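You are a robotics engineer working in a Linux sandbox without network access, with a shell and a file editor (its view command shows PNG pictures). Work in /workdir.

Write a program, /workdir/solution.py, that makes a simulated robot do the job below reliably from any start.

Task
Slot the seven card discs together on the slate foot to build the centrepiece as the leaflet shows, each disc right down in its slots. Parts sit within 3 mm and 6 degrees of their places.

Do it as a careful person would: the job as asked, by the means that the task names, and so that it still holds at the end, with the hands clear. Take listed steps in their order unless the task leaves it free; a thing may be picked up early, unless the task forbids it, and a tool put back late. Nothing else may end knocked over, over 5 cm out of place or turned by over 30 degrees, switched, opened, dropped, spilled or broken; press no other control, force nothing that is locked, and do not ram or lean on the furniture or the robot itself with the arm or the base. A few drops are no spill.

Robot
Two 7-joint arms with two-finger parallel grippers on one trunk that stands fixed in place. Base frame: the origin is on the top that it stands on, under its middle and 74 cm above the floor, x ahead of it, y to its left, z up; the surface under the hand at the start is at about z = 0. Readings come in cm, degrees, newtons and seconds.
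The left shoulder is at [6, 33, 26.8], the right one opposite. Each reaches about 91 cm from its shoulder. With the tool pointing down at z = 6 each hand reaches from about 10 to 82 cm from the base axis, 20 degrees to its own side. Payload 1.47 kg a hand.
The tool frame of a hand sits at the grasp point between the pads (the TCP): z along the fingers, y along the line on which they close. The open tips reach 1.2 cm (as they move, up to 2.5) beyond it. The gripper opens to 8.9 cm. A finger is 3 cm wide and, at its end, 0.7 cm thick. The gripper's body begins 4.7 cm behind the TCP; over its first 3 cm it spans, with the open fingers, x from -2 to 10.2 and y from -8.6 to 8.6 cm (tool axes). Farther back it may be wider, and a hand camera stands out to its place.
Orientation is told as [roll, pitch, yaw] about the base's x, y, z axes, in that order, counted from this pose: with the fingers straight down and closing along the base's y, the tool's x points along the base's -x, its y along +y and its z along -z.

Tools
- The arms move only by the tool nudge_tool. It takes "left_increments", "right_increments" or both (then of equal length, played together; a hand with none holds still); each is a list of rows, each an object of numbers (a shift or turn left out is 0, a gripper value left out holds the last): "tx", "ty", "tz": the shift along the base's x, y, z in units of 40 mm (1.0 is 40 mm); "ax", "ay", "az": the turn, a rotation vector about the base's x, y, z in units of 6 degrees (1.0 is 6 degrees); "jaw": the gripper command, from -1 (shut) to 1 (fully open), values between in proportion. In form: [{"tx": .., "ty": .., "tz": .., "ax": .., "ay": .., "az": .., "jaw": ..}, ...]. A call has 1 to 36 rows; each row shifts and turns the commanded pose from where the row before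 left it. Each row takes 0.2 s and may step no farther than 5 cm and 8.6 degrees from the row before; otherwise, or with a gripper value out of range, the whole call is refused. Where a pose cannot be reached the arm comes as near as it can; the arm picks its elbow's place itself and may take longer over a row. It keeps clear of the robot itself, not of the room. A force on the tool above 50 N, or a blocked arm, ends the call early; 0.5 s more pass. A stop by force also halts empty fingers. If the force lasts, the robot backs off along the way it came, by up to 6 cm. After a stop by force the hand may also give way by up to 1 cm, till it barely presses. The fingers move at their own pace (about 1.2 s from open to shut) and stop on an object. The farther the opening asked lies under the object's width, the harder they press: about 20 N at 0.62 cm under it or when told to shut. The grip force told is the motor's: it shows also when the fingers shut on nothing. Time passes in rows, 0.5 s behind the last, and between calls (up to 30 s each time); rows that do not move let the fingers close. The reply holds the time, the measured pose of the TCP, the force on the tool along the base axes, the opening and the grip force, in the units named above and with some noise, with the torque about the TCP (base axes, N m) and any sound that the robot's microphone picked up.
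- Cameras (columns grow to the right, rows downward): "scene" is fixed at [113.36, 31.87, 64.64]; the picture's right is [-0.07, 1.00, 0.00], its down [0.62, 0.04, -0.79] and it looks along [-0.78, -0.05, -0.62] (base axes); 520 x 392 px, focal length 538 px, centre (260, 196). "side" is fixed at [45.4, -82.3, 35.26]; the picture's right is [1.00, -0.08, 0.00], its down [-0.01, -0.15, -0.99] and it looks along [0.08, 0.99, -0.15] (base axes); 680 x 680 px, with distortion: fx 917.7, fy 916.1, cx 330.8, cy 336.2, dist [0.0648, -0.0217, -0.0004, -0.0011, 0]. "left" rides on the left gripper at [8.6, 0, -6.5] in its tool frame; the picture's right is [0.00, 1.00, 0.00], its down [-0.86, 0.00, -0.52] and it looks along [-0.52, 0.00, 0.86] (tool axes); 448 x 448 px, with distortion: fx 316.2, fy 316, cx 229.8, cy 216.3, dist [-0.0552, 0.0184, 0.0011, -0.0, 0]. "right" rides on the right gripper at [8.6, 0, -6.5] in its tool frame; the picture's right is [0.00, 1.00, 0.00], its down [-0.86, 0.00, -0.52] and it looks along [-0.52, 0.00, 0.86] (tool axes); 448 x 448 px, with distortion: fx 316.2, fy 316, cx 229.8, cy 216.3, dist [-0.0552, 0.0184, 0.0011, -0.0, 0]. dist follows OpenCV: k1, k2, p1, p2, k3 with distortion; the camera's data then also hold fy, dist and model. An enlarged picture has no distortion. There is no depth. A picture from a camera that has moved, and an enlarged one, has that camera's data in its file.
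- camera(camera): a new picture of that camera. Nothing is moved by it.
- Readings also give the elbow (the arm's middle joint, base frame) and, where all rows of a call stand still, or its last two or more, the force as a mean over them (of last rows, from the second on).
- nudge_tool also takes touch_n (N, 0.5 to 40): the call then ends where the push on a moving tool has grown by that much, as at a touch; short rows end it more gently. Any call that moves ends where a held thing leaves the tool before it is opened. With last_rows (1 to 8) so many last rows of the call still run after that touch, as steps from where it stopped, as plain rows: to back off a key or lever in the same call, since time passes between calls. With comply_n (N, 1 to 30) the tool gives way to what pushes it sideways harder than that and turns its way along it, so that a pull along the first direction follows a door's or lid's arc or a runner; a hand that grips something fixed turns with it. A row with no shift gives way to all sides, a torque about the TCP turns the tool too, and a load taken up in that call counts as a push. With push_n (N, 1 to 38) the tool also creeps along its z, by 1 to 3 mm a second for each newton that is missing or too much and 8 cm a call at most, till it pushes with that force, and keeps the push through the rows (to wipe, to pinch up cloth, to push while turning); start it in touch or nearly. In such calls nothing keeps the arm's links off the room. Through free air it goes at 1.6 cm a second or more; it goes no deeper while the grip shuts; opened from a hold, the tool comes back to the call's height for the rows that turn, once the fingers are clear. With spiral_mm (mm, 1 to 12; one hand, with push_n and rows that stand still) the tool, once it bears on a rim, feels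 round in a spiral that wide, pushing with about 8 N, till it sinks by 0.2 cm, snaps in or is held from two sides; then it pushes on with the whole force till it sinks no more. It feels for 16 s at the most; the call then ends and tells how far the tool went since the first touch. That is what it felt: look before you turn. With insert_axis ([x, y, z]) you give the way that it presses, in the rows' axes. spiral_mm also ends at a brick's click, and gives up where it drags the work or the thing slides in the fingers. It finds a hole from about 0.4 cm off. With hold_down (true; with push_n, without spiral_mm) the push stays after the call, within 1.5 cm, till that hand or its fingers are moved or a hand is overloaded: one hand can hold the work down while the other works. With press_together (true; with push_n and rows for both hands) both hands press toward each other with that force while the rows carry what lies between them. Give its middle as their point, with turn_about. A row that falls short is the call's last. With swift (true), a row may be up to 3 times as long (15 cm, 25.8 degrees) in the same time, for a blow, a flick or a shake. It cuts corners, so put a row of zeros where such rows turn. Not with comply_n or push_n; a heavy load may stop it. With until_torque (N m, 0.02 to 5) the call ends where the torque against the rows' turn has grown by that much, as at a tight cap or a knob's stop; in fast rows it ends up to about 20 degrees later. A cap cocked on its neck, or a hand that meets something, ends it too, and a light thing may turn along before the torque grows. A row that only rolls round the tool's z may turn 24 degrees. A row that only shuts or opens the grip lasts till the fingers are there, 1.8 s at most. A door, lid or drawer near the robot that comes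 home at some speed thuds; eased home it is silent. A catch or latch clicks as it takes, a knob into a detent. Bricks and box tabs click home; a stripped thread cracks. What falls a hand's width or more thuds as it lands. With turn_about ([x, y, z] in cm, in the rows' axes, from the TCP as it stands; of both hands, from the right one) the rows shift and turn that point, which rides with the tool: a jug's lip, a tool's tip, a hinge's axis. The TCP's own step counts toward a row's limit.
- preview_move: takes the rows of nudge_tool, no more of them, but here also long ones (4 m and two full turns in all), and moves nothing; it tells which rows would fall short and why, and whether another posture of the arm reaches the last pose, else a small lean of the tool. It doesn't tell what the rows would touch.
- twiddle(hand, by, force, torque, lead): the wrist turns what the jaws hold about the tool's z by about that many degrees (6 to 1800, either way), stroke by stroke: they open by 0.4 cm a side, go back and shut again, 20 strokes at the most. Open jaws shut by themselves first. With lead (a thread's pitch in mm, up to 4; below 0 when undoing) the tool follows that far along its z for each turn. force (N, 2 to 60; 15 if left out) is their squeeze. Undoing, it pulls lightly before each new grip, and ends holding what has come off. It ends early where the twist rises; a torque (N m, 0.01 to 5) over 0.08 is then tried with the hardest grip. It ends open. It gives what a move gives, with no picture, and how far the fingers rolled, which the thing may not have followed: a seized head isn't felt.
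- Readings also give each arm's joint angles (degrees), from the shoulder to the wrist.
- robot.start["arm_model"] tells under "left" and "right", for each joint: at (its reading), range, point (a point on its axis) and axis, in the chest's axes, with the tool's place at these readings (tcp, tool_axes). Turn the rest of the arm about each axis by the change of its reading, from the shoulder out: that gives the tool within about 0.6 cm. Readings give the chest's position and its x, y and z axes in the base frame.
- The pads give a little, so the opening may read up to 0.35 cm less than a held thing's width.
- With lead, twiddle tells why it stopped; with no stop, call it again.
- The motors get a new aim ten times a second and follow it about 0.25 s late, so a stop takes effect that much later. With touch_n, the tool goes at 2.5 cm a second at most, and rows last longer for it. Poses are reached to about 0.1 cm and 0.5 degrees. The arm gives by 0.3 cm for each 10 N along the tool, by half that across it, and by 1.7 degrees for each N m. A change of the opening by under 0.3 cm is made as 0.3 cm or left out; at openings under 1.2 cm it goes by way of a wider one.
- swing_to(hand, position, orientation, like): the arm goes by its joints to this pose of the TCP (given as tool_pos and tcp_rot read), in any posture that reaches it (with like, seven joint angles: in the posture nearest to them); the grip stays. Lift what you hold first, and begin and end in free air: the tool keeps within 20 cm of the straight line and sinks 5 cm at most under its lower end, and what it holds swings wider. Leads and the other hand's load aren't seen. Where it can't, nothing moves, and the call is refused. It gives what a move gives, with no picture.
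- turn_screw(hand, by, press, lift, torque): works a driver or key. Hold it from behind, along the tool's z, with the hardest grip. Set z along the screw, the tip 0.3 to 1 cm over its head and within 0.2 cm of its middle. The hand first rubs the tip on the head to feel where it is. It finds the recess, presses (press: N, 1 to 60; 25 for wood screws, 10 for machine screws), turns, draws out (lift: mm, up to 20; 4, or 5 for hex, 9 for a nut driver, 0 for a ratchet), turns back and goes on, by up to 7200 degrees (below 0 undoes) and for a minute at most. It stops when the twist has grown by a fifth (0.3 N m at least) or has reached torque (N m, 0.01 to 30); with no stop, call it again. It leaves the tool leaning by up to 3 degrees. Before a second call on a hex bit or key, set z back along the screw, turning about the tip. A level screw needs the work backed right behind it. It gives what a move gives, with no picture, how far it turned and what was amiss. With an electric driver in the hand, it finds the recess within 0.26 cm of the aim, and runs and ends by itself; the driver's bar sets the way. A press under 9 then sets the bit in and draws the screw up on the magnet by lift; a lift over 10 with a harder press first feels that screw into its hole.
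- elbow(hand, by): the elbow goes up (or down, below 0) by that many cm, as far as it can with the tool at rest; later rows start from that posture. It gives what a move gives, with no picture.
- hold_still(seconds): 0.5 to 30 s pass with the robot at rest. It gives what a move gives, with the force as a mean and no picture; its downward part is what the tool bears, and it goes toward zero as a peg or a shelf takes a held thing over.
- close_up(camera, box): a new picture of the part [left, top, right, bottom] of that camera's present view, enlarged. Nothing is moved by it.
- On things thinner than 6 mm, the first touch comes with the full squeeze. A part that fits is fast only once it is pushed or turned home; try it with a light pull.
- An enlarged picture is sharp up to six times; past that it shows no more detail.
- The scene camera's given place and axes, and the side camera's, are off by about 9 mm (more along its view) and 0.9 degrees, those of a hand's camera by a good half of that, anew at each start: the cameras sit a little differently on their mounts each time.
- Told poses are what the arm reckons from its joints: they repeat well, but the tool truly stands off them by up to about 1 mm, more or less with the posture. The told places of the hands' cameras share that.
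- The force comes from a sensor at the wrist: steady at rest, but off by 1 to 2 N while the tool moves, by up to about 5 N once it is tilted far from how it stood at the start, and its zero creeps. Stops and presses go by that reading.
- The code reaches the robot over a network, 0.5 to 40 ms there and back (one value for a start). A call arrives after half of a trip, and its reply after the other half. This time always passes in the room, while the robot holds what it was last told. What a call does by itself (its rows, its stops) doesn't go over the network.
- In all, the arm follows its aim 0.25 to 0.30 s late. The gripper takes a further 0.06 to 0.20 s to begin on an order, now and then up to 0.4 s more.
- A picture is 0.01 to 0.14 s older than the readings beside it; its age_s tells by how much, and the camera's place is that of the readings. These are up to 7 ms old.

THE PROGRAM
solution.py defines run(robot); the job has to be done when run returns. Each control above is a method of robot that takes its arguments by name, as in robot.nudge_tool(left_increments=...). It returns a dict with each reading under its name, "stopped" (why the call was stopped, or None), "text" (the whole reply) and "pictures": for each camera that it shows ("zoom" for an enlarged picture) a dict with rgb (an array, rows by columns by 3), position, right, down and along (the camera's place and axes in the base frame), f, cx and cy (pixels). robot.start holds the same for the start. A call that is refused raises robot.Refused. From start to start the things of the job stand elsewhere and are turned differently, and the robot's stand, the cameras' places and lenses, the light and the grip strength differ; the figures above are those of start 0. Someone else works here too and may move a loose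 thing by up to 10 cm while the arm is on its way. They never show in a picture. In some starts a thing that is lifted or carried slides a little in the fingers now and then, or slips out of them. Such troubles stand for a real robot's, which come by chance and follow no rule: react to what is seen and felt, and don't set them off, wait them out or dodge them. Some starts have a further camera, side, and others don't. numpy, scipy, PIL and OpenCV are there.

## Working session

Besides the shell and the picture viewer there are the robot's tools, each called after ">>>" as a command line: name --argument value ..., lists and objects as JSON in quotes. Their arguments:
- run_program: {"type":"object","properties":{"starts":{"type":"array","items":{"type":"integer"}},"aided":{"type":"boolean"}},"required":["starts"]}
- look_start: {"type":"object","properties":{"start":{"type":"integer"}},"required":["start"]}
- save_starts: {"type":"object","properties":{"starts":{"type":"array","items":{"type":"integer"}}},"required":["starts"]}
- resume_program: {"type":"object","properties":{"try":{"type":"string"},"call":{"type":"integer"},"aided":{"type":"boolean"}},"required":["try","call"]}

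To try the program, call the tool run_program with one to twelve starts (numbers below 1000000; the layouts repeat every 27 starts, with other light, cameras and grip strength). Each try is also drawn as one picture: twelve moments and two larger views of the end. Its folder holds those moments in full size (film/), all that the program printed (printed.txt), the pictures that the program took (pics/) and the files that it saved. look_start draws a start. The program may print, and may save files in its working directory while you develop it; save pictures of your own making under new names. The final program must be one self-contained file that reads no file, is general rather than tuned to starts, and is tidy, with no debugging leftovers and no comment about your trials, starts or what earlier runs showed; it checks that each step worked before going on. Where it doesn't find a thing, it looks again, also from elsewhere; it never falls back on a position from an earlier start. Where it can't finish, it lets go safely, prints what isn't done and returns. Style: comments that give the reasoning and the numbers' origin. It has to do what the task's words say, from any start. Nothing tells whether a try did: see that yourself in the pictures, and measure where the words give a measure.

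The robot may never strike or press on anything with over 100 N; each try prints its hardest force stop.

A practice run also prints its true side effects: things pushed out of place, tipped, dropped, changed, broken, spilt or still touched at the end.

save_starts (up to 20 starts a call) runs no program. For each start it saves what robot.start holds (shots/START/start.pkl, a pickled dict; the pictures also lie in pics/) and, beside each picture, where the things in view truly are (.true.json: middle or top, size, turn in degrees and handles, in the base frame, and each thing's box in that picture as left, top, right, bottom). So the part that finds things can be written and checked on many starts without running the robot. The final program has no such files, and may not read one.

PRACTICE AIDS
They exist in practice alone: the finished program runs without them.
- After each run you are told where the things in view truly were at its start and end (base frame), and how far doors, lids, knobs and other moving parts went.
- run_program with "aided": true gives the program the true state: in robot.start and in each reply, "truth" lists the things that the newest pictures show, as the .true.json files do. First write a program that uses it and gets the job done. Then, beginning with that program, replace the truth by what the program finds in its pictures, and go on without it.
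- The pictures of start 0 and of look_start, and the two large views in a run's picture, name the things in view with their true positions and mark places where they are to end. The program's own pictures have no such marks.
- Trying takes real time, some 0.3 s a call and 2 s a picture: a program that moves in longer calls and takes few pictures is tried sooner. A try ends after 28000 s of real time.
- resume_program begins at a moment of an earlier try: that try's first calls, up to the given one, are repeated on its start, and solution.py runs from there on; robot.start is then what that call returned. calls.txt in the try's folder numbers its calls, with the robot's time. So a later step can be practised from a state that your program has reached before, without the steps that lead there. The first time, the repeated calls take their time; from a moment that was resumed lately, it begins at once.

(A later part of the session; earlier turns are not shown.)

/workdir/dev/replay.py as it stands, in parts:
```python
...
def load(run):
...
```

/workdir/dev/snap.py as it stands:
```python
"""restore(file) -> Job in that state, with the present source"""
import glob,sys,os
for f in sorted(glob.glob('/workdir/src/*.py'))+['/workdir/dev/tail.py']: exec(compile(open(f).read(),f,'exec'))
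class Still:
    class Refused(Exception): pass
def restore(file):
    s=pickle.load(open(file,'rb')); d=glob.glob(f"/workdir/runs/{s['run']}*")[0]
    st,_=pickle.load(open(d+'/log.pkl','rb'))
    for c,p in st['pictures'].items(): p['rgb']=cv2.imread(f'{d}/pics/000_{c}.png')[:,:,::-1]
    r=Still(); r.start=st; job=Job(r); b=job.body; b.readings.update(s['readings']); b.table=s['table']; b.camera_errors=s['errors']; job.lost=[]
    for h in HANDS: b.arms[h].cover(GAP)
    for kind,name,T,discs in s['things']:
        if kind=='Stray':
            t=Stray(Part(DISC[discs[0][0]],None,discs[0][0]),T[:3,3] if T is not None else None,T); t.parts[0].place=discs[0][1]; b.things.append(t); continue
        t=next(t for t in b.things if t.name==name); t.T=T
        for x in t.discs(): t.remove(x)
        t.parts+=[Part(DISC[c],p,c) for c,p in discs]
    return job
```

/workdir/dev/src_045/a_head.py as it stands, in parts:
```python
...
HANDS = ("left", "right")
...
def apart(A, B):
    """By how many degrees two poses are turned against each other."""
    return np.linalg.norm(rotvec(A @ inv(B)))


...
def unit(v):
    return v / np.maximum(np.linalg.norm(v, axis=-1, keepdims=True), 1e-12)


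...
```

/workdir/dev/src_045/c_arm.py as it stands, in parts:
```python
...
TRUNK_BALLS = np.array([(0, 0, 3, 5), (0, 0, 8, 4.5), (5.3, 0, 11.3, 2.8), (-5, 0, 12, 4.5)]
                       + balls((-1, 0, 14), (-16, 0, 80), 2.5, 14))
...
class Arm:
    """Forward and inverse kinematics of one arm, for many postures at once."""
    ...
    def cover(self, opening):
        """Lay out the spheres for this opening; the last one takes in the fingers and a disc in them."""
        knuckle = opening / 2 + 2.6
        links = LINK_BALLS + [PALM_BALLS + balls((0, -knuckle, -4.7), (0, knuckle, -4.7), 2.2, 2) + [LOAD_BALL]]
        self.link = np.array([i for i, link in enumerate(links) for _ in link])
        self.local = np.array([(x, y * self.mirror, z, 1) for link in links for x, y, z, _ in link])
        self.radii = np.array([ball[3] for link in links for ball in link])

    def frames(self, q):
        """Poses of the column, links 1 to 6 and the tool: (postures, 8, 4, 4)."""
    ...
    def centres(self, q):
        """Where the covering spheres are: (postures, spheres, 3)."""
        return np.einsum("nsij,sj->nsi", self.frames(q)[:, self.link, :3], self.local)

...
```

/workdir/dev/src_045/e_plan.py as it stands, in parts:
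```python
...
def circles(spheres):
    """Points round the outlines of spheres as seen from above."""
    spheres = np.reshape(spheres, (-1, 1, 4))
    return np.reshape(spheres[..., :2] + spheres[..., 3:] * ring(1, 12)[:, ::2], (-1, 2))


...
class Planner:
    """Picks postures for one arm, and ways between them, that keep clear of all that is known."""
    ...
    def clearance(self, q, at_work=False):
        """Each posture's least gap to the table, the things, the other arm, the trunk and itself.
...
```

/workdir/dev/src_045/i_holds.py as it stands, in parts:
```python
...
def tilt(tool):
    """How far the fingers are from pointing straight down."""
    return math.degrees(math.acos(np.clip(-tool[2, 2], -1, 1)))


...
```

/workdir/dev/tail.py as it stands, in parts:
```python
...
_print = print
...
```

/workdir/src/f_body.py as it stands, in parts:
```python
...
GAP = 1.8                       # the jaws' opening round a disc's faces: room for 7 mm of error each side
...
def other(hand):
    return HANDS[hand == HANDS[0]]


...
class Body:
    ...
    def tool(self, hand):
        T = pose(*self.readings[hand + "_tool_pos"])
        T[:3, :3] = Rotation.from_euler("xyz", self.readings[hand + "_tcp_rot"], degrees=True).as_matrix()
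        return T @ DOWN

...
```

```bash
cd /workdir && cat > dev/t_ref.py <<'EOF'
exec(open('/workdir/dev/snap.py').read())
np.set_printoptions(precision=0)
st0,_=pickle.load(open('/workdir/runs/047_start106/log.pkl','rb'))
arms={h:Arm(st0['arm_model'][h],st0['chest position']) for h in HANDS}
for a in arms.values(): a.cover(GAP)
def stats(hand,a,b,qo):
    arm=arms[hand]; o=arms[other(hand)]
    pl=Planner(arm,[],np.vstack([TRUNK_BALLS,np.c_[o.centres(qo)[0],o.radii]]),ConvexHull(circles([(0,0,0,200)])),0,3,[])
    q=np.linspace(a,b,41); F=arm.frames(q)[:,7]; tool=F[:,:3,3]
    u=unit(tool[-1]-tool[0]); d=tool-tool[0]; s=np.clip(d@u,0,np.linalg.norm(tool[-1]-tool[0]))
    turn_=apart(F[0],F[-1]); swept=sum(apart(F[i],F[i+1]) for i in range(40))
    tl=[tilt(T) for T in F]
    return dict(bow=np.linalg.norm(tool-np.linspace(tool[0],tool[-1],41),axis=1).max(),off=np.linalg.norm(d-s[:,None]*u,axis=1).max(),len=np.linalg.norm(tool[-1]-tool[0]),sag=min(tool[0,2],tool[-1,2])-tool[:,2].min(),gap=pl.clearance(q).min(),turn=turn_,swept=swept,t0=tl[0],t1=tl[-1],tmax=max(tl))
if __name__=='__main__':
  for run in sys.argv[1:]:
    st,L=pickle.load(open(glob.glob(f'/workdir/runs/{run}*')[0]+'/log.pkl','rb')); R=dict(st0); R.update(st)
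    if run.startswith('050'): R.update({'left_joint angles':[54.0, 5.0, 15.2, 110.5, 110.7, -39.9, 98.0],'right_joint angles':[90.2, -5.4, -89.9, 90.0, -0.5, 95.0, 0.4]})
    for i,(n,k,r) in enumerate(L[:int(os.environ.get('N',60))]):
        if n=='swing_to':
            h=k['hand']; a=np.array(R[h+'_joint angles'])
            _print(i+1,'REF' if isinstance(r,str) else 'ok ',h[0],a,np.array(k['like']),' '.join(f'{x}={v:.0f}' for x,v in stats(h,a,np.array(k['like']),np.array(R[other(h)+'_joint angles'])).items()))
        if not isinstance(r,str): R.update(r)
EOF
N=45 python3 dev/t_ref.py 050_start106
```

```text
1 REF l [ 54.   5.  15. 110. 111. -40.  98.] [ 64.  -6.  11. 136.   3.  12.  10.] bow=12 off=11 len=28 sag=0 gap=7 turn=151 swept=209 t0=57 t1=38 tmax=68
2 REF l [ 54.   5.  15. 110. 111. -40.  98.] [ 63.  -3.   9. 118.  64.  -3.  61.] bow=4 off=4 len=20 sag=0 gap=8 turn=93 swept=93 t0=57 t1=66 tmax=68
3 REF l [ 54.   5.  15. 110. 111. -40.  98.] [ 63.  -1.   9. 122.  64.  -9.  61.] bow=3 off=3 len=17 sag=0 gap=8 turn=92 swept=92 t0=57 t1=63 tmax=66
4 REF l [ 54.   5.  15. 110. 111. -40.  98.] [ 53.  -5.   7. 117.  31.  -6.  -2.] bow=6 off=4 len=20 sag=0 gap=6 turn=175 swept=176 t0=57 t1=74 tmax=77
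5 REF l [ 54.   5.  15. 110. 111. -40.  98.] [ 30. -20.  22. 113.  94.   8.  52.] bow=3 off=3 len=25 sag=0 gap=13 turn=72 swept=73 t0=57 t1=85 tmax=85
6 REF l [ 54.   5.  15. 110. 111. -40.  98.] [  2. -28.  17. 101.  85.  28. 133.] bow=9 off=8 len=46 sag=0 gap=17 turn=48 swept=55 t0=57 t1=98 tmax=98
7 REF l [ 54.   5.  15. 110. 111. -40.  98.] [ 54. -17.  13. 106.  68.  -5.  63.] bow=5 off=4 len=37 sag=0 gap=11 turn=85 swept=86 t0=57 t1=94 tmax=94
8 ok  l [ 54.   5.  15. 110. 111. -40.  98.] [ 69. -10.  -1. 107.  68. -21.  71.] bow=2 off=2 len=29 sag=0 gap=11 turn=69 swept=69 t0=57 t1=91 tmax=91
9 REF l [ 69. -10.  -1. 108.  66. -22.  72.] [ 76.  -9.  -0. 138.  -3.  36.   8.] bow=11 off=11 len=50 sag=0 gap=7 turn=160 swept=162 t0=91 t1=15 tmax=91
10 REF l [ 69. -10.  -1. 108.  66. -22.  72.] [ 73. -12.  -1. 118.  35.  11.  42.] bow=3 off=3 len=22 sag=0 gap=6 turn=74 swept=74 t0=91 t1=65 tmax=91
11 REF l [ 69. -10.  -1. 108.  66. -22.  72.] [ 72. -13.   0. 109.  28.  30.  35.] bow=5 off=5 len=25 sag=0 gap=3 turn=93 swept=93 t0=91 t1=58 tmax=91
12 REF l [ 69. -10.  -1. 108.  66. -22.  72.] [ 77. -12.  -0. 133.  -2.  43.   7.] bow=11 off=11 len=46 sag=0 gap=7 turn=160 swept=161 t0=91 t1=15 tmax=91
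13 REF l [ 69. -10.  -1. 108.  66. -22.  72.] [ 72.  -9.  -1. 122.  34.   5.  42.] bow=3 off=2 len=24 sag=0 gap=8 turn=75 swept=75 t0=91 t1=63 tmax=91
14 REF l [ 69. -10.  -1. 108.  66. -22.  72.] [ 77. -14.  -1. 129.  -2.  50.   7.] bow=12 off=12 len=43 sag=0 gap=6 turn=160 swept=161 t0=91 t1=15 tmax=91
15 REF l [ 69. -10.  -1. 108.  66. -22.  72.] [ 72.  14.   1. 105.  -0.  61.   2.] bow=14 off=14 len=47 sag=0 gap=5 turn=166 swept=168 t0=91 t1=0 tmax=91
16 REF l [ 69. -10.  -1. 108.  66. -22.  72.] [ 70. -17.   1. 109.  25.  49.  28.] bow=7 off=7 len=27 sag=0 gap=3 turn=109 swept=109 t0=91 t1=45 tmax=91
17 REF l [ 69. -10.  -1. 108.  66. -22.  72.] [72. 12.  1. 99. -0. 69.  2.] bow=14 off=14 len=43 sag=0 gap=4 turn=166 swept=167 t0=91 t1=0 tmax=91
18 ok  l [ 69. -10.  -1. 108.  66. -22.  72.] [ 69. -10.  -1. 108.  66. -22.  72.] bow=0 off=0 len=0 sag=0 gap=11 turn=0 swept=0 t0=91 t1=91 tmax=91
19 REF l [ 69. -10.  -1. 107.  67. -21.  72.] [ 72.  14.   1. 105.  -0.  61.   2.] bow=14 off=14 len=47 sag=0 gap=5 turn=166 swept=168 t0=91 t1=0 tmax=91
20 REF l [ 69. -10.  -1. 107.  67. -21.  72.] [ 71.  -2.   1. 116.   0.  66.   2.] bow=14 off=14 len=44 sag=0 gap=5 turn=166 swept=167 t0=91 t1=0 tmax=91
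21 REF l [ 69. -10.  -1. 107.  67. -21.  72.] [ 71.  -7.   2. 120.   0.  67.   2.] bow=14 off=14 len=43 sag=0 gap=5 turn=166 swept=167 t0=91 t1=0 tmax=91
22 REF l [ 69. -10.  -1. 107.  67. -21.  72.] [ 71.   5.   0. 106.  24.  32.  27.] bow=6 off=6 len=35 sag=0 gap=5 turn=109 swept=109 t0=91 t1=41 tmax=91
23 ok  l [ 69. -10.  -1. 107.  67. -21.  72.] [ 69. -10.  -1. 107.  67. -21.  72.] bow=0 off=0 len=0 sag=0 gap=11 turn=0 swept=0 t0=91 t1=91 tmax=91
24 REF l [ 69. -10.  -1. 107.  67. -21.  72.] [ 72.  14.   1. 105.  -0.  61.   2.] bow=14 off=14 len=47 sag=0 gap=5 turn=166 swept=168 t0=91 t1=0 tmax=91
25 REF l [ 69. -10.  -1. 107.  67. -21.  72.] [ 35. -10.   4.  95.  33.  78.  30.] bow=8 off=6 len=17 sag=0 gap=7 turn=97 swept=99 t0=91 t1=36 tmax=91
26 REF l [ 69. -10.  -1. 107.  67. -21.  72.] [ 71.  -1.   1. 101.   1.  80.   1.] bow=15 off=15 len=36 sag=0 gap=2 turn=165 swept=167 t0=91 t1=1 tmax=91
27 REF l [ 69. -10.  -1. 107.  67. -21.  72.] [45.  5. 17. 92.  9. 40. 60.] bow=8 off=8 len=20 sag=0 gap=3 turn=87 swept=89 t0=91 t1=44 tmax=91
28 ok  l [ 69. -10.  -1. 107.  67. -21.  72.] [ 49. -12.  13. 106.  50. -14.  92.] bow=0 off=0 len=6 sag=0 gap=11 turn=5 swept=5 t0=91 t1=95 tmax=95
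29 REF l [ 50. -11.  13. 105.  52. -14.  89.] [73. 22. -0. 82.  0. 76.  2.] bow=12 off=12 len=47 sag=0 gap=3 turn=166 swept=168 t0=95 t1=0 tmax=95
30 ok  l [ 50. -11.  13. 105.  52. -14.  89.] [ 50. -11.  13. 105.  52. -14.  89.] bow=0 off=0 len=0 sag=0 gap=13 turn=0 swept=0 t0=95 t1=95 tmax=95
31 REF l [ 50. -11.  12. 105.  52. -15.  89.] [73. 22. -0. 82.  0. 76.  2.] bow=12 off=12 len=47 sag=0 gap=3 turn=166 swept=168 t0=95 t1=0 tmax=95
32 ok  l [ 50. -11.  12. 105.  52. -15.  89.] [ 45. -18.  17. 108.  11.  46.  57.] bow=6 off=6 len=23 sag=0 gap=6 turn=94 swept=95 t0=95 t1=44 tmax=95
33 ok  l [ 45. -18.  17. 108.  11.  46.  56.] [73. 22. -0. 82.  0. 76.  2.] bow=2 off=2 len=25 sag=0 gap=7 turn=79 swept=79 t0=44 t1=0 tmax=44
36 ok  r [ 90.  -5. -90.  90.  -0.  95.   0.] [ 47.  -1. -48.  78.   1. 103.  -1.] bow=1 off=0 len=8 sag=0 gap=5 turn=5 swept=6 t0=7 t1=2 tmax=7
37 ok  r [ 49.  -1. -51.  78.   1. 103.  -1.] [ 30.  -5. -30.  90.   0.  95.   0.] bow=0 off=0 len=5 sag=0 gap=5 turn=1 swept=1 t0=2 t1=3 tmax=3
38 ok  l [72. 22.  1. 82. -0. 76.  2.] [ 71.   6.   2. 115.  -0.  59.   2.] bow=1 off=0 len=11 sag=0 gap=8 turn=0 swept=0 t0=0 t1=0 tmax=0
41 ok  l [ 71.   6.   2. 115.  -0.  59.   3.] [ 71.  -9.  -0. 138.  -0.  36.   0.] bow=0 off=0 len=4 sag=0 gap=11 turn=15 swept=15 t0=0 t1=15 tmax=15
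44 ok  r [ 32.  -5. -32.  90.  -0.  95.   0.] [ 39.  15.  -3.  66.   9. 123.  20.] bow=3 off=3 len=31 sag=0 gap=8 turn=31 swept=31 t0=3 t1=25 tmax=25
```

```bash
cd /workdir && cat > dev/t_sing.py <<'EOF'
exec(open('/workdir/dev/t_ref.py').read().split("if __name__")[0])
np.set_printoptions(precision=0)
def sing(arm,q,L=30):
    F=arm.frames(q)[:,7]; J=np.zeros((len(q),6,7))
    for j in range(7):
        d=np.zeros(7); d[j]=0.01; G=arm.frames(q+d)[:,7]
        J[:,:3,j]=(G[:,:3,3]-F[:,:3,3])/np.radians(0.01)/100
        J[:,3:,j]=Rotation.from_matrix(G[:,:3,:3]@F[:,:3,:3].transpose(0,2,1)).as_rotvec()/np.radians(0.01)
    s=np.linalg.svd(J,compute_uv=False); return s[:,-1], s.prod(1)
rows=[]
for d in sorted(glob.glob('/workdir/runs/0[345]*/log.pkl')):
    st,L=pickle.load(open(d,'rb')); R=dict(st)
    if '/050' in d: R.update({'left_joint angles':[54.0, 5.0, 15.2, 110.5, 110.7, -39.9, 98.0],'right_joint angles':[90.2, -5.4, -89.9, 90.0, -0.5, 95.0, 0.4]})
    for i,(n,k,r) in enumerate(L):
        if n=='swing_to':
            h=k['hand']; a=np.array(R[h+'_joint angles']); b=np.array(k['like'])
            if min(a[5],b[5])<20:
                s,m=sing(arms[h],np.linspace(a,b,21)); x=stats(h,a,b,np.array(R[other(h)+'_joint angles']))
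                rows.append((s.min(),m.min(),isinstance(r,str),d[14:25],i+1,h[0],a,b,x,R[h+'_grip_force']>2))
        if not isinstance(r,str): R.update(r)
for r in sorted(rows,key=lambda r:r[0]): _print(f'{r[0]:.3f} {r[1]:.4f}','REF' if r[2] else 'ok ',*r[3:8],'load'*r[9],' '.join(f'{k}={r[8][k]:.0f}' for k in('bow','gap','turn','t0','t1','tmax')))
EOF
python3 dev/t_sing.py | cut -c1-200 | head -130
```

```text
0.000 0.0001 REF 050_start10 3 l [ 54.   5.  15. 110. 111. -40.  98.] [ 63.  -1.   9. 122.  64.  -9.  61.] load bow=3 gap=8 turn=92 t0=57 t1=63 tmax=66
0.001 0.0003 REF 050_start10 2 l [ 54.   5.  15. 110. 111. -40.  98.] [ 63.  -3.   9. 118.  64.  -3.  61.] load bow=4 gap=8 turn=93 t0=57 t1=66 tmax=68
0.002 0.0004 ok  031_start19 496 l [ 74. -15.   4. 108.  40.  56. -75.] [  3.   0.  64. 141. -40.  -9. -19.]  bow=10 gap=2 turn=35 t0=47 t1=46 tmax=47
0.002 0.0006 REF 050_start10 1 l [ 54.   5.  15. 110. 111. -40.  98.] [ 64.  -6.  11. 136.   3.  12.  10.] load bow=12 gap=7 turn=151 t0=57 t1=38 tmax=68
0.003 0.0006 ok  031_start19 497 l [ 15.   0.  52. 141. -40.  -9. -18.] [ 71. -10.   3. 139.   5.   5. -57.]  bow=1 gap=6 turn=0 t0=46 t1=46 tmax=46
0.005 0.0012 ok  031_start19 462 l [ 71. -14.  13. 140.  71.  13.  27.] [ 30.  13.  63. 104. 168. -71. -50.]  bow=13 gap=3 turn=56 t0=50 t1=0 tmax=56
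0.006 0.0016 REF 050_start10 6 l [ 54.   5.  15. 110. 111. -40.  98.] [  2. -28.  17. 101.  85.  28. 133.] load bow=9 gap=17 turn=48 t0=57 t1=98 tmax=98
0.007 0.0014 ok  041_start4/ 487 r [-56.  -0.  95. 144.  24. -42.  23.] [-46.  -9.  60. 123.  27. -22.  36.]  bow=2 gap=7 turn=26 t0=76 t1=83 tmax=83
0.008 0.0019 REF 050_start10 5 l [ 54.   5.  15. 110. 111. -40.  98.] [ 30. -20.  22. 113.  94.   8.  52.] load bow=3 gap=13 turn=72 t0=57 t1=85 tmax=85
0.009 0.0024 REF 050_start10 7 l [ 54.   5.  15. 110. 111. -40.  98.] [ 54. -17.  13. 106.  68.  -5.  63.] load bow=5 gap=11 turn=85 t0=57 t1=94 tmax=94
0.010 0.0025 REF 050_start10 4 l [ 54.   5.  15. 110. 111. -40.  98.] [ 53.  -5.   7. 117.  31.  -6.  -2.] load bow=6 gap=6 turn=175 t0=57 t1=74 tmax=77
0.014 0.0036 REF 050_start10 19 l [ 69. -10.  -1. 107.  67. -21.  72.] [ 72.  14.   1. 105.  -0.  61.   2.] load bow=14 gap=5 turn=166 t0=91 t1=0 tmax=91
0.014 0.0036 REF 050_start10 24 l [ 69. -10.  -1. 107.  67. -21.  72.] [ 72.  14.   1. 105.  -0.  61.   2.] load bow=14 gap=5 turn=166 t0=91 t1=0 tmax=91
0.014 0.0037 REF 050_start10 22 l [ 69. -10.  -1. 107.  67. -21.  72.] [ 71.   5.   0. 106.  24.  32.  27.] load bow=6 gap=5 turn=109 t0=91 t1=41 tmax=91
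0.014 0.0037 REF 050_start10 17 l [ 69. -10.  -1. 108.  66. -22.  72.] [72. 12.  1. 99. -0. 69.  2.] load bow=14 gap=4 turn=166 t0=91 t1=0 tmax=91
0.014 0.0037 REF 050_start10 15 l [ 69. -10.  -1. 108.  66. -22.  72.] [ 72.  14.   1. 105.  -0.  61.   2.] load bow=14 gap=5 turn=166 t0=91 t1=0 tmax=91
0.015 0.0038 REF 050_start10 27 l [ 69. -10.  -1. 107.  67. -21.  72.] [45.  5. 17. 92.  9. 40. 60.] load bow=8 gap=3 turn=87 t0=91 t1=44 tmax=91
0.016 0.0063 REF 039_start22 299 l [  9.   1.  21. 106. 108.  -1. -74.] [20. 22.  1. 30.  9. 56. 26.] load bow=12 gap=17 turn=0 t0=73 t1=73 tmax=88
0.016 0.0043 REF 050_start10 20 l [ 69. -10.  -1. 107.  67. -21.  72.] [ 71.  -2.   1. 116.   0.  66.   2.] load bow=14 gap=5 turn=166 t0=91 t1=0 tmax=91
0.016 0.0043 REF 050_start10 25 l [ 69. -10.  -1. 107.  67. -21.  72.] [ 35. -10.   4.  95.  33.  78.  30.] load bow=8 gap=7 turn=97 t0=91 t1=36 tmax=91
0.017 0.0044 REF 050_start10 26 l [ 69. -10.  -1. 107.  67. -21.  72.] [ 71.  -1.   1. 101.   1.  80.   1.] load bow=15 gap=2 turn=165 t0=91 t1=1 tmax=91
0.017 0.0045 REF 050_start10 21 l [ 69. -10.  -1. 107.  67. -21.  72.] [ 71.  -7.   2. 120.   0.  67.   2.] load bow=14 gap=5 turn=166 t0=91 t1=0 tmax=91
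0.019 0.0050 REF 050_start10 11 l [ 69. -10.  -1. 108.  66. -22.  72.] [ 72. -13.   0. 109.  28.  30.  35.] load bow=5 gap=3 turn=93 t0=91 t1=58 tmax=91
0.019 0.0050 REF 050_start10 16 l [ 69. -10.  -1. 108.  66. -22.  72.] [ 70. -17.   1. 109.  25.  49.  28.] load bow=7 gap=3 turn=109 t0=91 t1=45 tmax=91
0.020 0.0052 REF 050_start10 9 l [ 69. -10.  -1. 108.  66. -22.  72.] [ 76.  -9.  -0. 138.  -3.  36.   8.] load bow=11 gap=7 turn=160 t0=91 t1=15 tmax=91
0.020 0.0052 REF 050_start10 13 l [ 69. -10.  -1. 108.  66. -22.  72.] [ 72.  -9.  -1. 122.  34.   5.  42.] load bow=3 gap=8 turn=75 t0=91 t1=63 tmax=91
0.020 0.0052 REF 050_start10 10 l [ 69. -10.  -1. 108.  66. -22.  72.] [ 73. -12.  -1. 118.  35.  11.  42.] load bow=3 gap=6 turn=74 t0=91 t1=65 tmax=91
0.020 0.0053 REF 050_start10 14 l [ 69. -10.  -1. 108.  66. -22.  72.] [ 77. -14.  -1. 129.  -2.  50.   7.] load bow=12 gap=6 turn=160 t0=91 t1=15 tmax=91
0.021 0.0054 REF 050_start10 12 l [ 69. -10.  -1. 108.  66. -22.  72.] [ 77. -12.  -0. 133.  -2.  43.   7.] load bow=11 gap=7 turn=160 t0=91 t1=15 tmax=91
0.022 0.0042 ok  041_start4/ 486 r [-80.  42. 158. 133.  65. -80. -23.] [-59.   0.  99. 144.  25. -42.  23.]  bow=7 gap=7 turn=39 t0=100 t1=76 tmax=100
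0.026 0.0066 REF 050_start10 31 l [ 50. -11.  12. 105.  52. -15.  89.] [73. 22. -0. 82.  0. 76.  2.] load bow=12 gap=3 turn=166 t0=95 t1=0 tmax=95
0.026 0.0066 REF 050_start10 29 l [ 50. -11.  13. 105.  52. -14.  89.] [73. 22. -0. 82.  0. 76.  2.] load bow=12 gap=3 turn=166 t0=95 t1=0 tmax=95
0.026 0.0068 ok  050_start10 30 l [ 50. -11.  13. 105.  52. -14.  89.] [ 50. -11.  13. 105.  52. -14.  89.] load bow=0 gap=13 turn=0 t0=95 t1=95 tmax=95
0.026 0.0084 ok  031_start19 688 l [ 10.   5.  82. 130.   4.  44. -82.] [ 18.  26.  68. 135.  -0.  11. -59.]  bow=1 gap=2 turn=40 t0=9 t1=33 tmax=33
0.026 0.0068 ok  050_start10 32 l [ 50. -11.  12. 105.  52. -15.  89.] [ 45. -18.  17. 108.  11.  46.  57.] load bow=6 gap=6 turn=94 t0=95 t1=44 tmax=95
0.027 0.0069 ok  050_start10 28 l [ 69. -10.  -1. 107.  67. -21.  72.] [ 49. -12.  13. 106.  50. -14.  92.] load bow=0 gap=11 turn=5 t0=91 t1=95 tmax=95
0.029 0.0095 ok  040_start22 265 l [ 36.  -2.   3. 136. -58.   6.   8.] [-27.   4.  82. 115. -23. 107. -34.] load bow=8 gap=4 turn=83 t0=44 t1=47 tmax=47
0.034 0.0090 ok  050_start10 23 l [ 69. -10.  -1. 107.  67. -21.  72.] [ 69. -10.  -1. 107.  67. -21.  72.] load bow=0 gap=11 turn=0 t0=91 t1=91 tmax=91
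0.034 0.0090 ok  050_start10 8 l [ 54.   5.  15. 110. 111. -40.  98.] [ 69. -10.  -1. 107.  68. -21.  71.] load bow=2 gap=11 turn=69 t0=57 t1=91 tmax=91
0.035 0.0092 ok  050_start10 18 l [ 69. -10.  -1. 108.  66. -22.  72.] [ 69. -10.  -1. 108.  66. -22.  72.] load bow=0 gap=11 turn=0 t0=91 t1=91 tmax=91
0.036 0.0066 ok  041_start4/ 488 r [-46.  -9.  60. 123.  28. -22.  35.] [ 10. -18.  43. 161. 148.  48. -71.]  bow=13 gap=4 turn=68 t0=82 t1=72 tmax=82
0.038 0.0074 ok  031_start13 351 l [ 63. -36.   8. 145. -93.   1.  96.] [  55.    2.   23.  134. -149.   11.  154.]  bow=1 gap=5 turn=17 t0=70 t1=54 tmax=70
0.038 0.0076 ok  039_start22 297 l [ 37. -10.   5. 147.  -1.  42.  74.] [-12.   1.  43. 106. 109.  -1. -74.] load bow=11 gap=5 turn=76 t0=2 t1=73 tmax=73
0.040 0.0051 ok  031_start19 473 l [ 22.  43.  72. 111. 157. -16. 133.] [-43.  16. 119. 134.  34. -28.  67.]  bow=10 gap=1 turn=159 t0=48 t1=75 tmax=75
0.041 0.0103 REF 039_start22 298 l [  9.   1.  21. 106. 108.  -1. -74.] [-21. -23.  24. 133.  10.  69. -42.] load bow=11 gap=17 turn=84 t0=73 t1=0 tmax=74
0.041 0.0103 REF 039_start22 300 l [  9.   1.  21. 106. 108.  -1. -74.] [-16. -13.  24. 100.  42.  67. -53.] load bow=9 gap=15 turn=59 t0=73 t1=44 tmax=79
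0.041 0.0103 REF 039_start22 301 l [  9.   1.  21. 106. 108.  -1. -74.] [  7.  -9.  10. 105.  34.  37. -24.] load bow=5 gap=17 turn=30 t0=73 t1=55 tmax=76
0.041 0.0103 REF 039_start22 302 l [  9.   1.  21. 106. 108.  -1. -74.] [-13. -11.  24. 101.  51.  58. -56.] load bow=7 gap=15 turn=52 t0=73 t1=54 tmax=79
0.041 0.0103 REF 039_start22 303 l [  9.   1.  21. 106. 108.  -1. -74.] [23.  9.  1. 69. 28. 29.  6.] load bow=5 gap=17 turn=9 t0=73 t1=76 tmax=83
0.041 0.0103 REF 039_start22 304 l [  9.   1.  21. 106. 108.  -1. -74.] [ 4.  5. 10. 70.  9. 61. -0.] load bow=11 gap=17 turn=33 t0=73 t1=46 tmax=80
0.041 0.0103 ok  039_start22 305 l [  9.   1.  21. 106. 108.  -1. -74.] [ 18.  -1.   9.  98.  58.  10. -24.] load bow=1 gap=17 turn=7 t0=73 t1=78 tmax=78
0.042 0.0082 ok  031_start13 350 l [70. 19. -2. 88.  1. 72. 87.] [ 65. -36.   6. 146. -92.   3.  95.]  bow=13 gap=6 turn=107 t0=0 t1=70 tmax=70
0.045 0.0103 ok  037_start22 223 l [ 24.  -4.  22. 125.  72.   0.   2.] [ 43. -17.  -0. 142.  -2.  55.  76.]  bow=7 gap=6 turn=59 t0=59 t1=2 tmax=59
0.045 0.0097 ok  031_start19 606 l [ 71.  -5.  25. 122.   0.  60. -93.] [ 27.  18.  47. 143. -40. -15. -26.]  bow=7 gap=2 turn=66 t0=3 t1=43 tmax=43
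0.045 0.0125 REF 040_start1/ 67 l [  82.   -8.  -16.  110.  -20.   63. -141.] [ 59.  12.  15. 115.  66.  -1. -96.] load bow=10 gap=2 turn=126 t0=22 t1=54 tmax=54
0.046 0.0091 ok  041_start4/ 485 r [ -1. -20.  25. 108.  79.  73. -20.] [  0. -53.  32. 142.  73. -20.  13.]  bow=8 gap=8 turn=95 t0=71 t1=100 tmax=100
0.047 0.0104 ok  037_start22 222 l [ 40.  -7.   3. 132.   0.  54. -15.] [ 20.  -5.  26. 125.  71.   1.   3.]  bow=7 gap=6 turn=99 t0=0 t1=59 tmax=59
0.049 0.0116 ok  031_start19 460 l [ 79.  11.   4. 112.  -1.  57. 118.] [ 36. -12.  31. 129. -34.  -1.  82.]  bow=5 gap=4 turn=82 t0=0 t1=62 tmax=62
0.050 0.0118 ok  031_start19 461 l [ 36. -12.  32. 129. -34.  -0.  83.] [ 69. -13.  15. 140.  72.  13.  27.]  bow=3 gap=3 turn=52 t0=62 t1=50 tmax=62
0.051 0.0096 ok  031_start19 474 l [-41.  17. 118. 133.  37. -28.  63.] [ 33.  12.  49. 106.  56.  11. 130.]  bow=4 gap=2 turn=86 t0=75 t1=62 tmax=75
0.052 0.0106 ok  031_start19 607 l [ 27.  18.  48. 143. -40. -15. -26.] [ 11.  33.  73. 141.   0.  -0. -66.]  bow=1 gap=2 turn=14 t0=43 t1=42 tmax=43
0.052 0.0098 REF 037_start17 100 r [ 67.   3.  18. 141. -26.   5.  28.] [ 69. -23.   0. 121.  15.  76. -65.] load bow=7 gap=3 turn=52 t0=32 t1=16 tmax=32
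0.052 0.0098 ok  037_start17 101 r [ 67.   3.  18. 141. -26.   5.  28.] [ 68. -23.   3. 120.  14.  72. -45.] load bow=7 gap=3 turn=35 t0=32 t1=17 tmax=32
0.059 0.0141 ok  031_start19 444 l [ 49. -10.  27. 120.  17.  43. 116.] [ 17.  20.  71. 140.   6.   3. 118.]  bow=5 gap=2 turn=15 t0=27 t1=36 tmax=36
0.060 0.0139 ok  031_start19 525 l [-13.  19.  90. 142.  27.  14. -82.] [  6.  37.  76. 143.  -0.  -5. -70.]  bow=1 gap=2 turn=14 t0=36 t1=46 tmax=46
0.061 0.0129 ok  031_start19 480 l [ 67.   4.  21. 121.  -2.  55. 153.] [ 25.  14.  65. 137.  26.   8. 118.]  bow=3 gap=2 turn=35 t0=0 t1=34 tmax=34
0.062 0.0128 ok  031_start19 504 l [ 69.  11.  15. 112.  -3.  57. 120.] [ 30.  13.  60. 136.  26.   9. 120.]  bow=3 gap=2 turn=40 t0=0 t1=33 tmax=33
0.062 0.0125 ok  036_start19 22 l [ 55.  14.   7. 109.  45.  65.  41.] [ 64.  -9.  13. 144. 105.   9. -89.]  bow=7 gap=3 turn=92 t0=42 t1=47 tmax=52
0.062 0.0143 ok  031_start19 524 l [ 57.  20.  33. 113.   7.  66. -96.] [-13.  20.  90. 142.  26.  13. -80.]  bow=3 gap=3 turn=64 t0=23 t1=36 tmax=36
0.063 0.0127 ok  036_start19 23 l [ 62. -10.  15. 145. 104.   9. -88.] [  77.    7.   10.  136.  131.   23. -136.]  bow=0 gap=2 turn=30 t0=47 t1=55 tmax=55
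0.066 0.0190 REF 038_start1/ 102 l [ 52.  16.  17.  92. -74.   4.  -3.] [70. 27.  1. 90. 17. 64. 84.] load bow=10 gap=4 turn=172 t0=70 t1=15 tmax=70
0.066 0.0190 REF 038_start1/ 103 l [ 52.  16.  17.  92. -74.   4.  -3.] [69. 24.  1. 80. 16. 75. 87.] load bow=11 gap=4 turn=172 t0=70 t1=15 tmax=70
0.066 0.0190 REF 038_start1/ 104 l [ 52.  16.  17.  92. -74.   4.  -3.] [70. 28.  0. 73. 16. 79. 88.] load bow=12 gap=4 turn=173 t0=70 t1=16 tmax=70
0.066 0.0190 ok  038_start1/ 105 l [ 52.  16.  17.  92. -74.   4.  -3.] [ 59.  20.  10.  87. -35.  36.  37.] load bow=2 gap=4 turn=82 t0=70 t1=45 tmax=70
0.066 0.0140 ok  040_start6/ 125 r [  54.   -2.    3.  133.  -41.    6. -134.] [  57.  -14.    3.  134.  -19.   17. -155.]  bow=1 gap=10 turn=0 t0=45 t1=45 tmax=45
0.066 0.0191 ok  038_start1/ 101 l [  66.   40.    3.   75.  -17.   53. -128.] [ 50.  17.  19.  92. -75.   5.  -2.] load bow=6 gap=4 turn=92 t0=17 t1=70 tmax=70
0.067 0.0140 ok  040_start6/ 94 r [ 72.  13.  10.  96. -50.  57. -95.] [  56.   -3.    1.  133.  -41.    6. -134.]  bow=2 gap=3 turn=30 t0=45 t1=45 tmax=45
0.068 0.0147 ok  039_start6/ 145 r [  52.   -2.    5.  132.  -43.    7. -132.] [  58.   -6.    4.  131.  -35.   13. -137.]  bow=0 gap=12 turn=0 t0=45 t1=45 tmax=45
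0.068 0.0154 ok  031_start19 702 l [ 21.  25.  66. 133.  -1.  12. -56.] [ 52. -17.  33. 149.  26.  34. -73.]  bow=4 gap=1 turn=20 t0=33 t1=14 tmax=33
0.069 0.0195 ok  031_start19 620 l [ 15.  32.  71. 137.  -3.   2. -62.] [ 18.  13.  67. 137.   6.  41.  13.]  bow=1 gap=1 turn=84 t0=41 t1=17 tmax=41
0.069 0.0180 ok  031_start19 650 l [ 40.  -5.  44. 126.   3.  38. -55.] [ 13.  29.  71. 139.   0.   4. -62.]  bow=4 gap=2 turn=28 t0=19 t1=38 tmax=38
0.069 0.0143 ok  040_start22 264 l [ 39. -10.   3. 148.  -2.  42.  75.] [ 55.  -2. -15. 135. -60.   7.  10.] load bow=4 gap=4 turn=122 t0=2 t1=44 tmax=44
0.070 0.0158 ok  031_start19 455 l [ 25.  19.  65. 137.  12.   3. 114.] [ 81.  11.   2. 112.  -1.  57. 118.]  bow=4 gap=1 turn=36 t0=36 t1=0 tmax=36
0.071 0.0151 ok  039_start6/ 107 r [ 7. -5. 24. 90. -1. 95.  1.] [  57.   -2.   -0.  132.  -44.    7. -131.]  bow=11 gap=12 turn=162 t0=3 t1=45 tmax=45
0.071 0.0148 ok  040_start6/ 71 r [  53.   -8.    7.  138.  -47.    8. -126.] [ 0. -5. 30. 90.  0. 95.  0.]  bow=11 gap=14 turn=162 t0=45 t1=3 tmax=45
0.071 0.0168 ok  032_start19 500 l [ 54.  -9.  35. 142.  20.  27. 102.] [ 33.  14.  58. 131.  14.  17. 105.] load bow=1 gap=1 turn=13 t0=20 t1=30 tmax=30
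0.071 0.0148 ok  040_start6/ 61 r [  60.  -12.    2.  136.  -33.   13. -139.] [  53.   -8.    6.  138.  -47.    8. -126.]  bow=0 gap=11 turn=0 t0=45 t1=45 tmax=45
0.072 0.0149 ok  031_start19 490 l [ 38.  14.  54. 134.  27.   9. 119.] [ 83.  11.  -0. 112.   0.  57. 118.]  bow=3 gap=1 turn=40 t0=34 t1=0 tmax=34
0.074 0.0150 ok  039_start6/ 69 r [51. -5. -6. 90. -0. 95.  0.] [  58.   -8.    2.  138.  -47.    8. -127.]  bow=9 gap=11 turn=174 t0=0 t1=45 tmax=45
0.075 0.0262 ok  039_start6/ 225 r [  46.    3.   14.   59.   -9.   92. -101.] [  61.  -14.    2.  133.  -27.   19. -145.]  bow=5 gap=7 turn=72 t0=28 t1=45 tmax=45
0.076 0.0154 ok  039_start6/ 83 r [  61.   -8.   -1.  138.  -48.    8. -126.] [ 0. -5. 30. 90.  0. 95.  0.]  bow=11 gap=14 turn=161 t0=45 t1=3 tmax=45
0.078 0.0200 ok  031_start19 475 l [ 32.  12.  50. 107.  56.  11. 130.] [ 42.  17.  26. 118.  65.  46. 139.]  bow=2 gap=1 turn=47 t0=62 t1=53 tmax=62
0.078 0.0213 ok  039_start22 306 l [  7.  -1.  19.  98.  60.  10. -26.] [ 12.   5.  12.  79.  45.  22. -10.] load bow=1 gap=18 turn=6 t0=78 t1=81 tmax=81
0.078 0.0263 ok  039_start6/ 235 r [  59.  -14.    4.  133.  -25.   19. -146.] [ 44.   4.   9.  59.  -9.  94. -88.]  bow=6 gap=13 turn=92 t0=45 t1=24 tmax=45
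0.078 0.0109 ok  037_start17 86 r [ 82. -19.   4. 138.  -0.  44.  45.] [ 86.  -4.   1. 145. -17.   7.  20.]  bow=1 gap=4 turn=44 t0=17 t1=32 tmax=32
0.079 0.0161 ok  031_start19 516 l [ 43.  13.  48. 133.  27.  11. 120.] [ 83. -10.  16. 120.   9.  62. -27.]  bow=3 gap=1 turn=179 t0=32 t1=9 tmax=32
0.079 0.0162 ok  031_start6/ 254 r [ 58.   8.   4. 130.  27.   7.  99.] [ 70.  51. -14.  59. -12.  48.  48.] load bow=3 gap=12 turn=94 t0=37 t1=30 tmax=37
0.081 0.0191 ok  031_start19 580 l [ 13.  32.  74. 139.   2.  -0. -65.] [ 40.   4.  43. 127.  32.  28. -78.]  bow=5 gap=1 turn=13 t0=43 t1=31 tmax=43
0.084 0.0189 ok  040_start22 253 l [ 31.  -7.  13. 128.  58.  10.  14.] [ 41. -17.   1. 142.  -2.  55.  75.]  bow=5 gap=6 turn=55 t0=54 t1=2 tmax=54
0.084 0.0188 ok  040_start22 252 l [ 41.  -7.   2. 132.   0.  55. -16.] [ 29.  -7.  16. 127.  59.  10.  13.]  bow=5 gap=6 turn=95 t0=0 t1=55 tmax=55
0.084 0.0287 ok  041_start15 562 r [  78.  -38.    4.  102. -158.  -90.  145.] [105. -62. -12.  85. -85. -47.  86.] load bow=15 gap=7 turn=126 t0=32 t1=141 tmax=141
0.086 0.0142 ok  031_start19 498 l [ 71. -10.   4. 139.   6.   5. -58.] [ 39.   3.  34. 119. -25.  28.  33.]  bow=2 gap=7 turn=67 t0=46 t1=34 tmax=46
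0.090 0.0249 ok  041_start15 563 r [ 79. -54. -24.  82. -64. -68.  96.] [106. -68. -14. 106. -43.  15.  25.] load bow=10 gap=21 turn=65 t0=140 t1=125 tmax=164
0.091 0.0289 ok  031_start19 463 l [ 30.  13.  63. 104. 168. -70. -50.] [ 16.  44.  74. 116. 159. -14. 128.]  bow=3 gap=2 turn=175 t0=0 t1=49 tmax=49
0.093 0.0242 ok  031_start19 660 l [ 18.  28.  69. 136.   1.   6. -61.] [ 24.  -0.  48. 105.   2. 100. -69.]  bow=6 gap=1 turn=55 t0=37 t1=25 tmax=37
0.093 0.0216 ok  039_start25 243 l [ 75. -37.   4. 131.  -3.  68.  52.] [119.  14. -39. 126.  -6.  13.  24.]  bow=2 gap=3 turn=39 t0=19 t1=32 tmax=32
0.093 0.0175 ok  031_start19 543 l [ 73.  10.  11. 112.  -2.  57. 120.] [ 52.  11.  39. 134.  32.  13. 117.]  bow=3 gap=2 turn=38 t0=0 t1=30 tmax=30
0.093 0.0166 ok  032_start16 113 r [  31.   -5.   -6.  170.  127.   82. -122.] [ 32. -11.  -7. 138.  77.  17.  -8.]  bow=8 gap=3 turn=67 t0=92 t1=51 tmax=92
0.094 0.0202 ok  040_start6/ 55 r [ 49.   3.  -5.  66.   0. 111.  -0.] [  58.  -12.    4.  137.  -32.   13. -140.]  bow=9 gap=11 turn=174 t0=0 t1=45 tmax=45
0.095 0.0212 ok  032_start16 114 r [ 30. -11.  -6. 138.  77.  17.  -8.] [ 14.  15.  25.  90.  38.  99. -22.]  bow=10 gap=4 turn=101 t0=51 t1=49 tmax=52
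0.097 0.0181 ok  040_start6/ 145 r [  53.  -11.    6.  137.  -27.   11. -147.] [ 0. -5. 30. 90.  0. 95.  0.]  bow=8 gap=8 turn=162 t0=45 t1=3 tmax=45
0.097 0.0204 ok  039_start6/ 155 r [  55.   -6.    7.  131.  -35.   13. -138.] [ 0. -5. 30. 90.  0. 95.  0.]  bow=9 gap=8 turn=162 t0=45 t1=3 tmax=45
0.099 0.0184 ok  040_start6/ 131 r [  57.  -14.    3.  134.  -20.   16. -154.] [  54.  -11.    4.  137.  -28.   11. -146.]  bow=0 gap=11 turn=1 t0=45 t1=45 tmax=45
0.103 0.0179 ok  039_start25 254 l [107.  20. -28. 122.  -5.   9.  24.] [ 70. -21.  -0. 152.   1.  19.  -2.] load bow=1 gap=2 turn=6 t0=32 t1=30 tmax=32
0.103 0.0275 ok  032_start19 506 l [ 32.  20.  51. 124.  10.  20. 100.] [ 73. -17.  -0.  96.  -0. 101. 103.]  bow=6 gap=-1 turn=30 t0=30 t1=0 tmax=30
0.103 0.0198 ok  031_start19 558 l [ 58.  11.  34. 131.  31.  14. 119.] [ 68.  -9.  21. 143.  29.  22. 121.]  bow=0 gap=1 turn=6 t0=30 t1=27 tmax=30
0.105 0.0209 ok  041_start24 882 l [ 87.   9.   1. 114. -11.  76. -19.] [ 75. -16.  -0. 142. -61.  18. -94.] load bow=6 gap=4 turn=114 t0=21 t1=47 tmax=47
0.106 0.0219 ok  031_start13 362 l [  55.   11.   23.  128. -149.   14.  150.] [ 74.   4.   1. 104. -58.  81.  47.] load bow=13 gap=3 turn=69 t0=54 t1=57 tmax=76
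0.108 0.0276 ok  032_start19 451 l [ 58.  -3.   3. 103. -46.  16.  22.] [ 64.  11.   4. 115.  31.  30. -54.] load bow=3 gap=9 turn=53 t0=69 t1=32 tmax=69
0.110 0.0282 ok  032_start19 450 l [ 67.   5.   8.  92.  -4.  76. 132.] [ 59.  -3.   2. 102. -47.  16.  22.] load bow=5 gap=9 turn=139 t0=7 t1=69 tmax=69
0.111 0.0263 ok  031_start19 581 l [ 41.   4.  43. 128.  32.  28. -78.] [ 71. -11.  -0. 119. -34.  17. -12.]  bow=3 gap=1 turn=49 t0=31 t1=59 tmax=59
0.111 0.0259 ok  040_start6/ 217 r [  60.  -14.    3.  134.  -27.   18. -145.] [ 20.  -3.  22.  79.  -4.  90. -50.]  bow=5 gap=15 turn=139 t0=45 t1=14 tmax=45
0.113 0.0251 ok  031_start19 567 l [-11.  34.  96. 132.   5.  30. -70.] [ 10.  35.  73. 142.   0.  -3. -68.]  bow=1 gap=2 turn=13 t0=42 t1=44 tmax=44
0.117 0.0264 ok  031_start19 535 l [ 11.  36.  74. 140.  -3.  -4. -65.] [ 22.  58. 100. 119. -34.  60.  51.]  bow=6 gap=1 turn=77 t0=46 t1=31 tmax=46
0.118 0.0292 ok  031_start25 402 l [  77.   20.    2.  119.  -40.   13. -129.] [  92.  -42.   -4.  143.  -22.   50. -147.]  bow=5 gap=2 turn=2 t0=32 t1=33 tmax=35
0.120 0.0299 ok  038_start25 261 l [  75.   20.    4.  118.  -41.   14. -128.] [  83.  -17.   -0.  122.  -17.   46. -152.]  bow=3 gap=2 turn=2 t0=32 t1=33 tmax=34
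0.123 0.0250 ok  039_start6/ 271 r [  54.   -8.    6.  128.  -23.   17. -150.] [ 0. -5. 30. 90.  0. 95.  0.]  bow=7 gap=15 turn=162 t0=45 t1=3 tmax=45
0.123 0.0282 ok  031_start19 582 l [ 68. -12.   2. 119. -33.  17. -13.] [ 80.   7.   3. 104.  -0.  70. 118.]  bow=4 gap=3 turn=150 t0=59 t1=0 tmax=59
0.124 0.0236 ok  031_start19 587 l [ 79.  10.   4. 113.  -1.  57. 118.] [ 76.   9.  14. 132.  36.  17. 116.]  bow=3 gap=2 turn=37 t0=0 t1=28 tmax=28
0.125 0.0276 ok  038_start25 251 l [ 70.  -1.   5. 111. -18.  54. -43.] [  78.   13.    1.  123.  -33.   16. -136.]  bow=2 gap=3 turn=115 t0=22 t1=32 tmax=32
```

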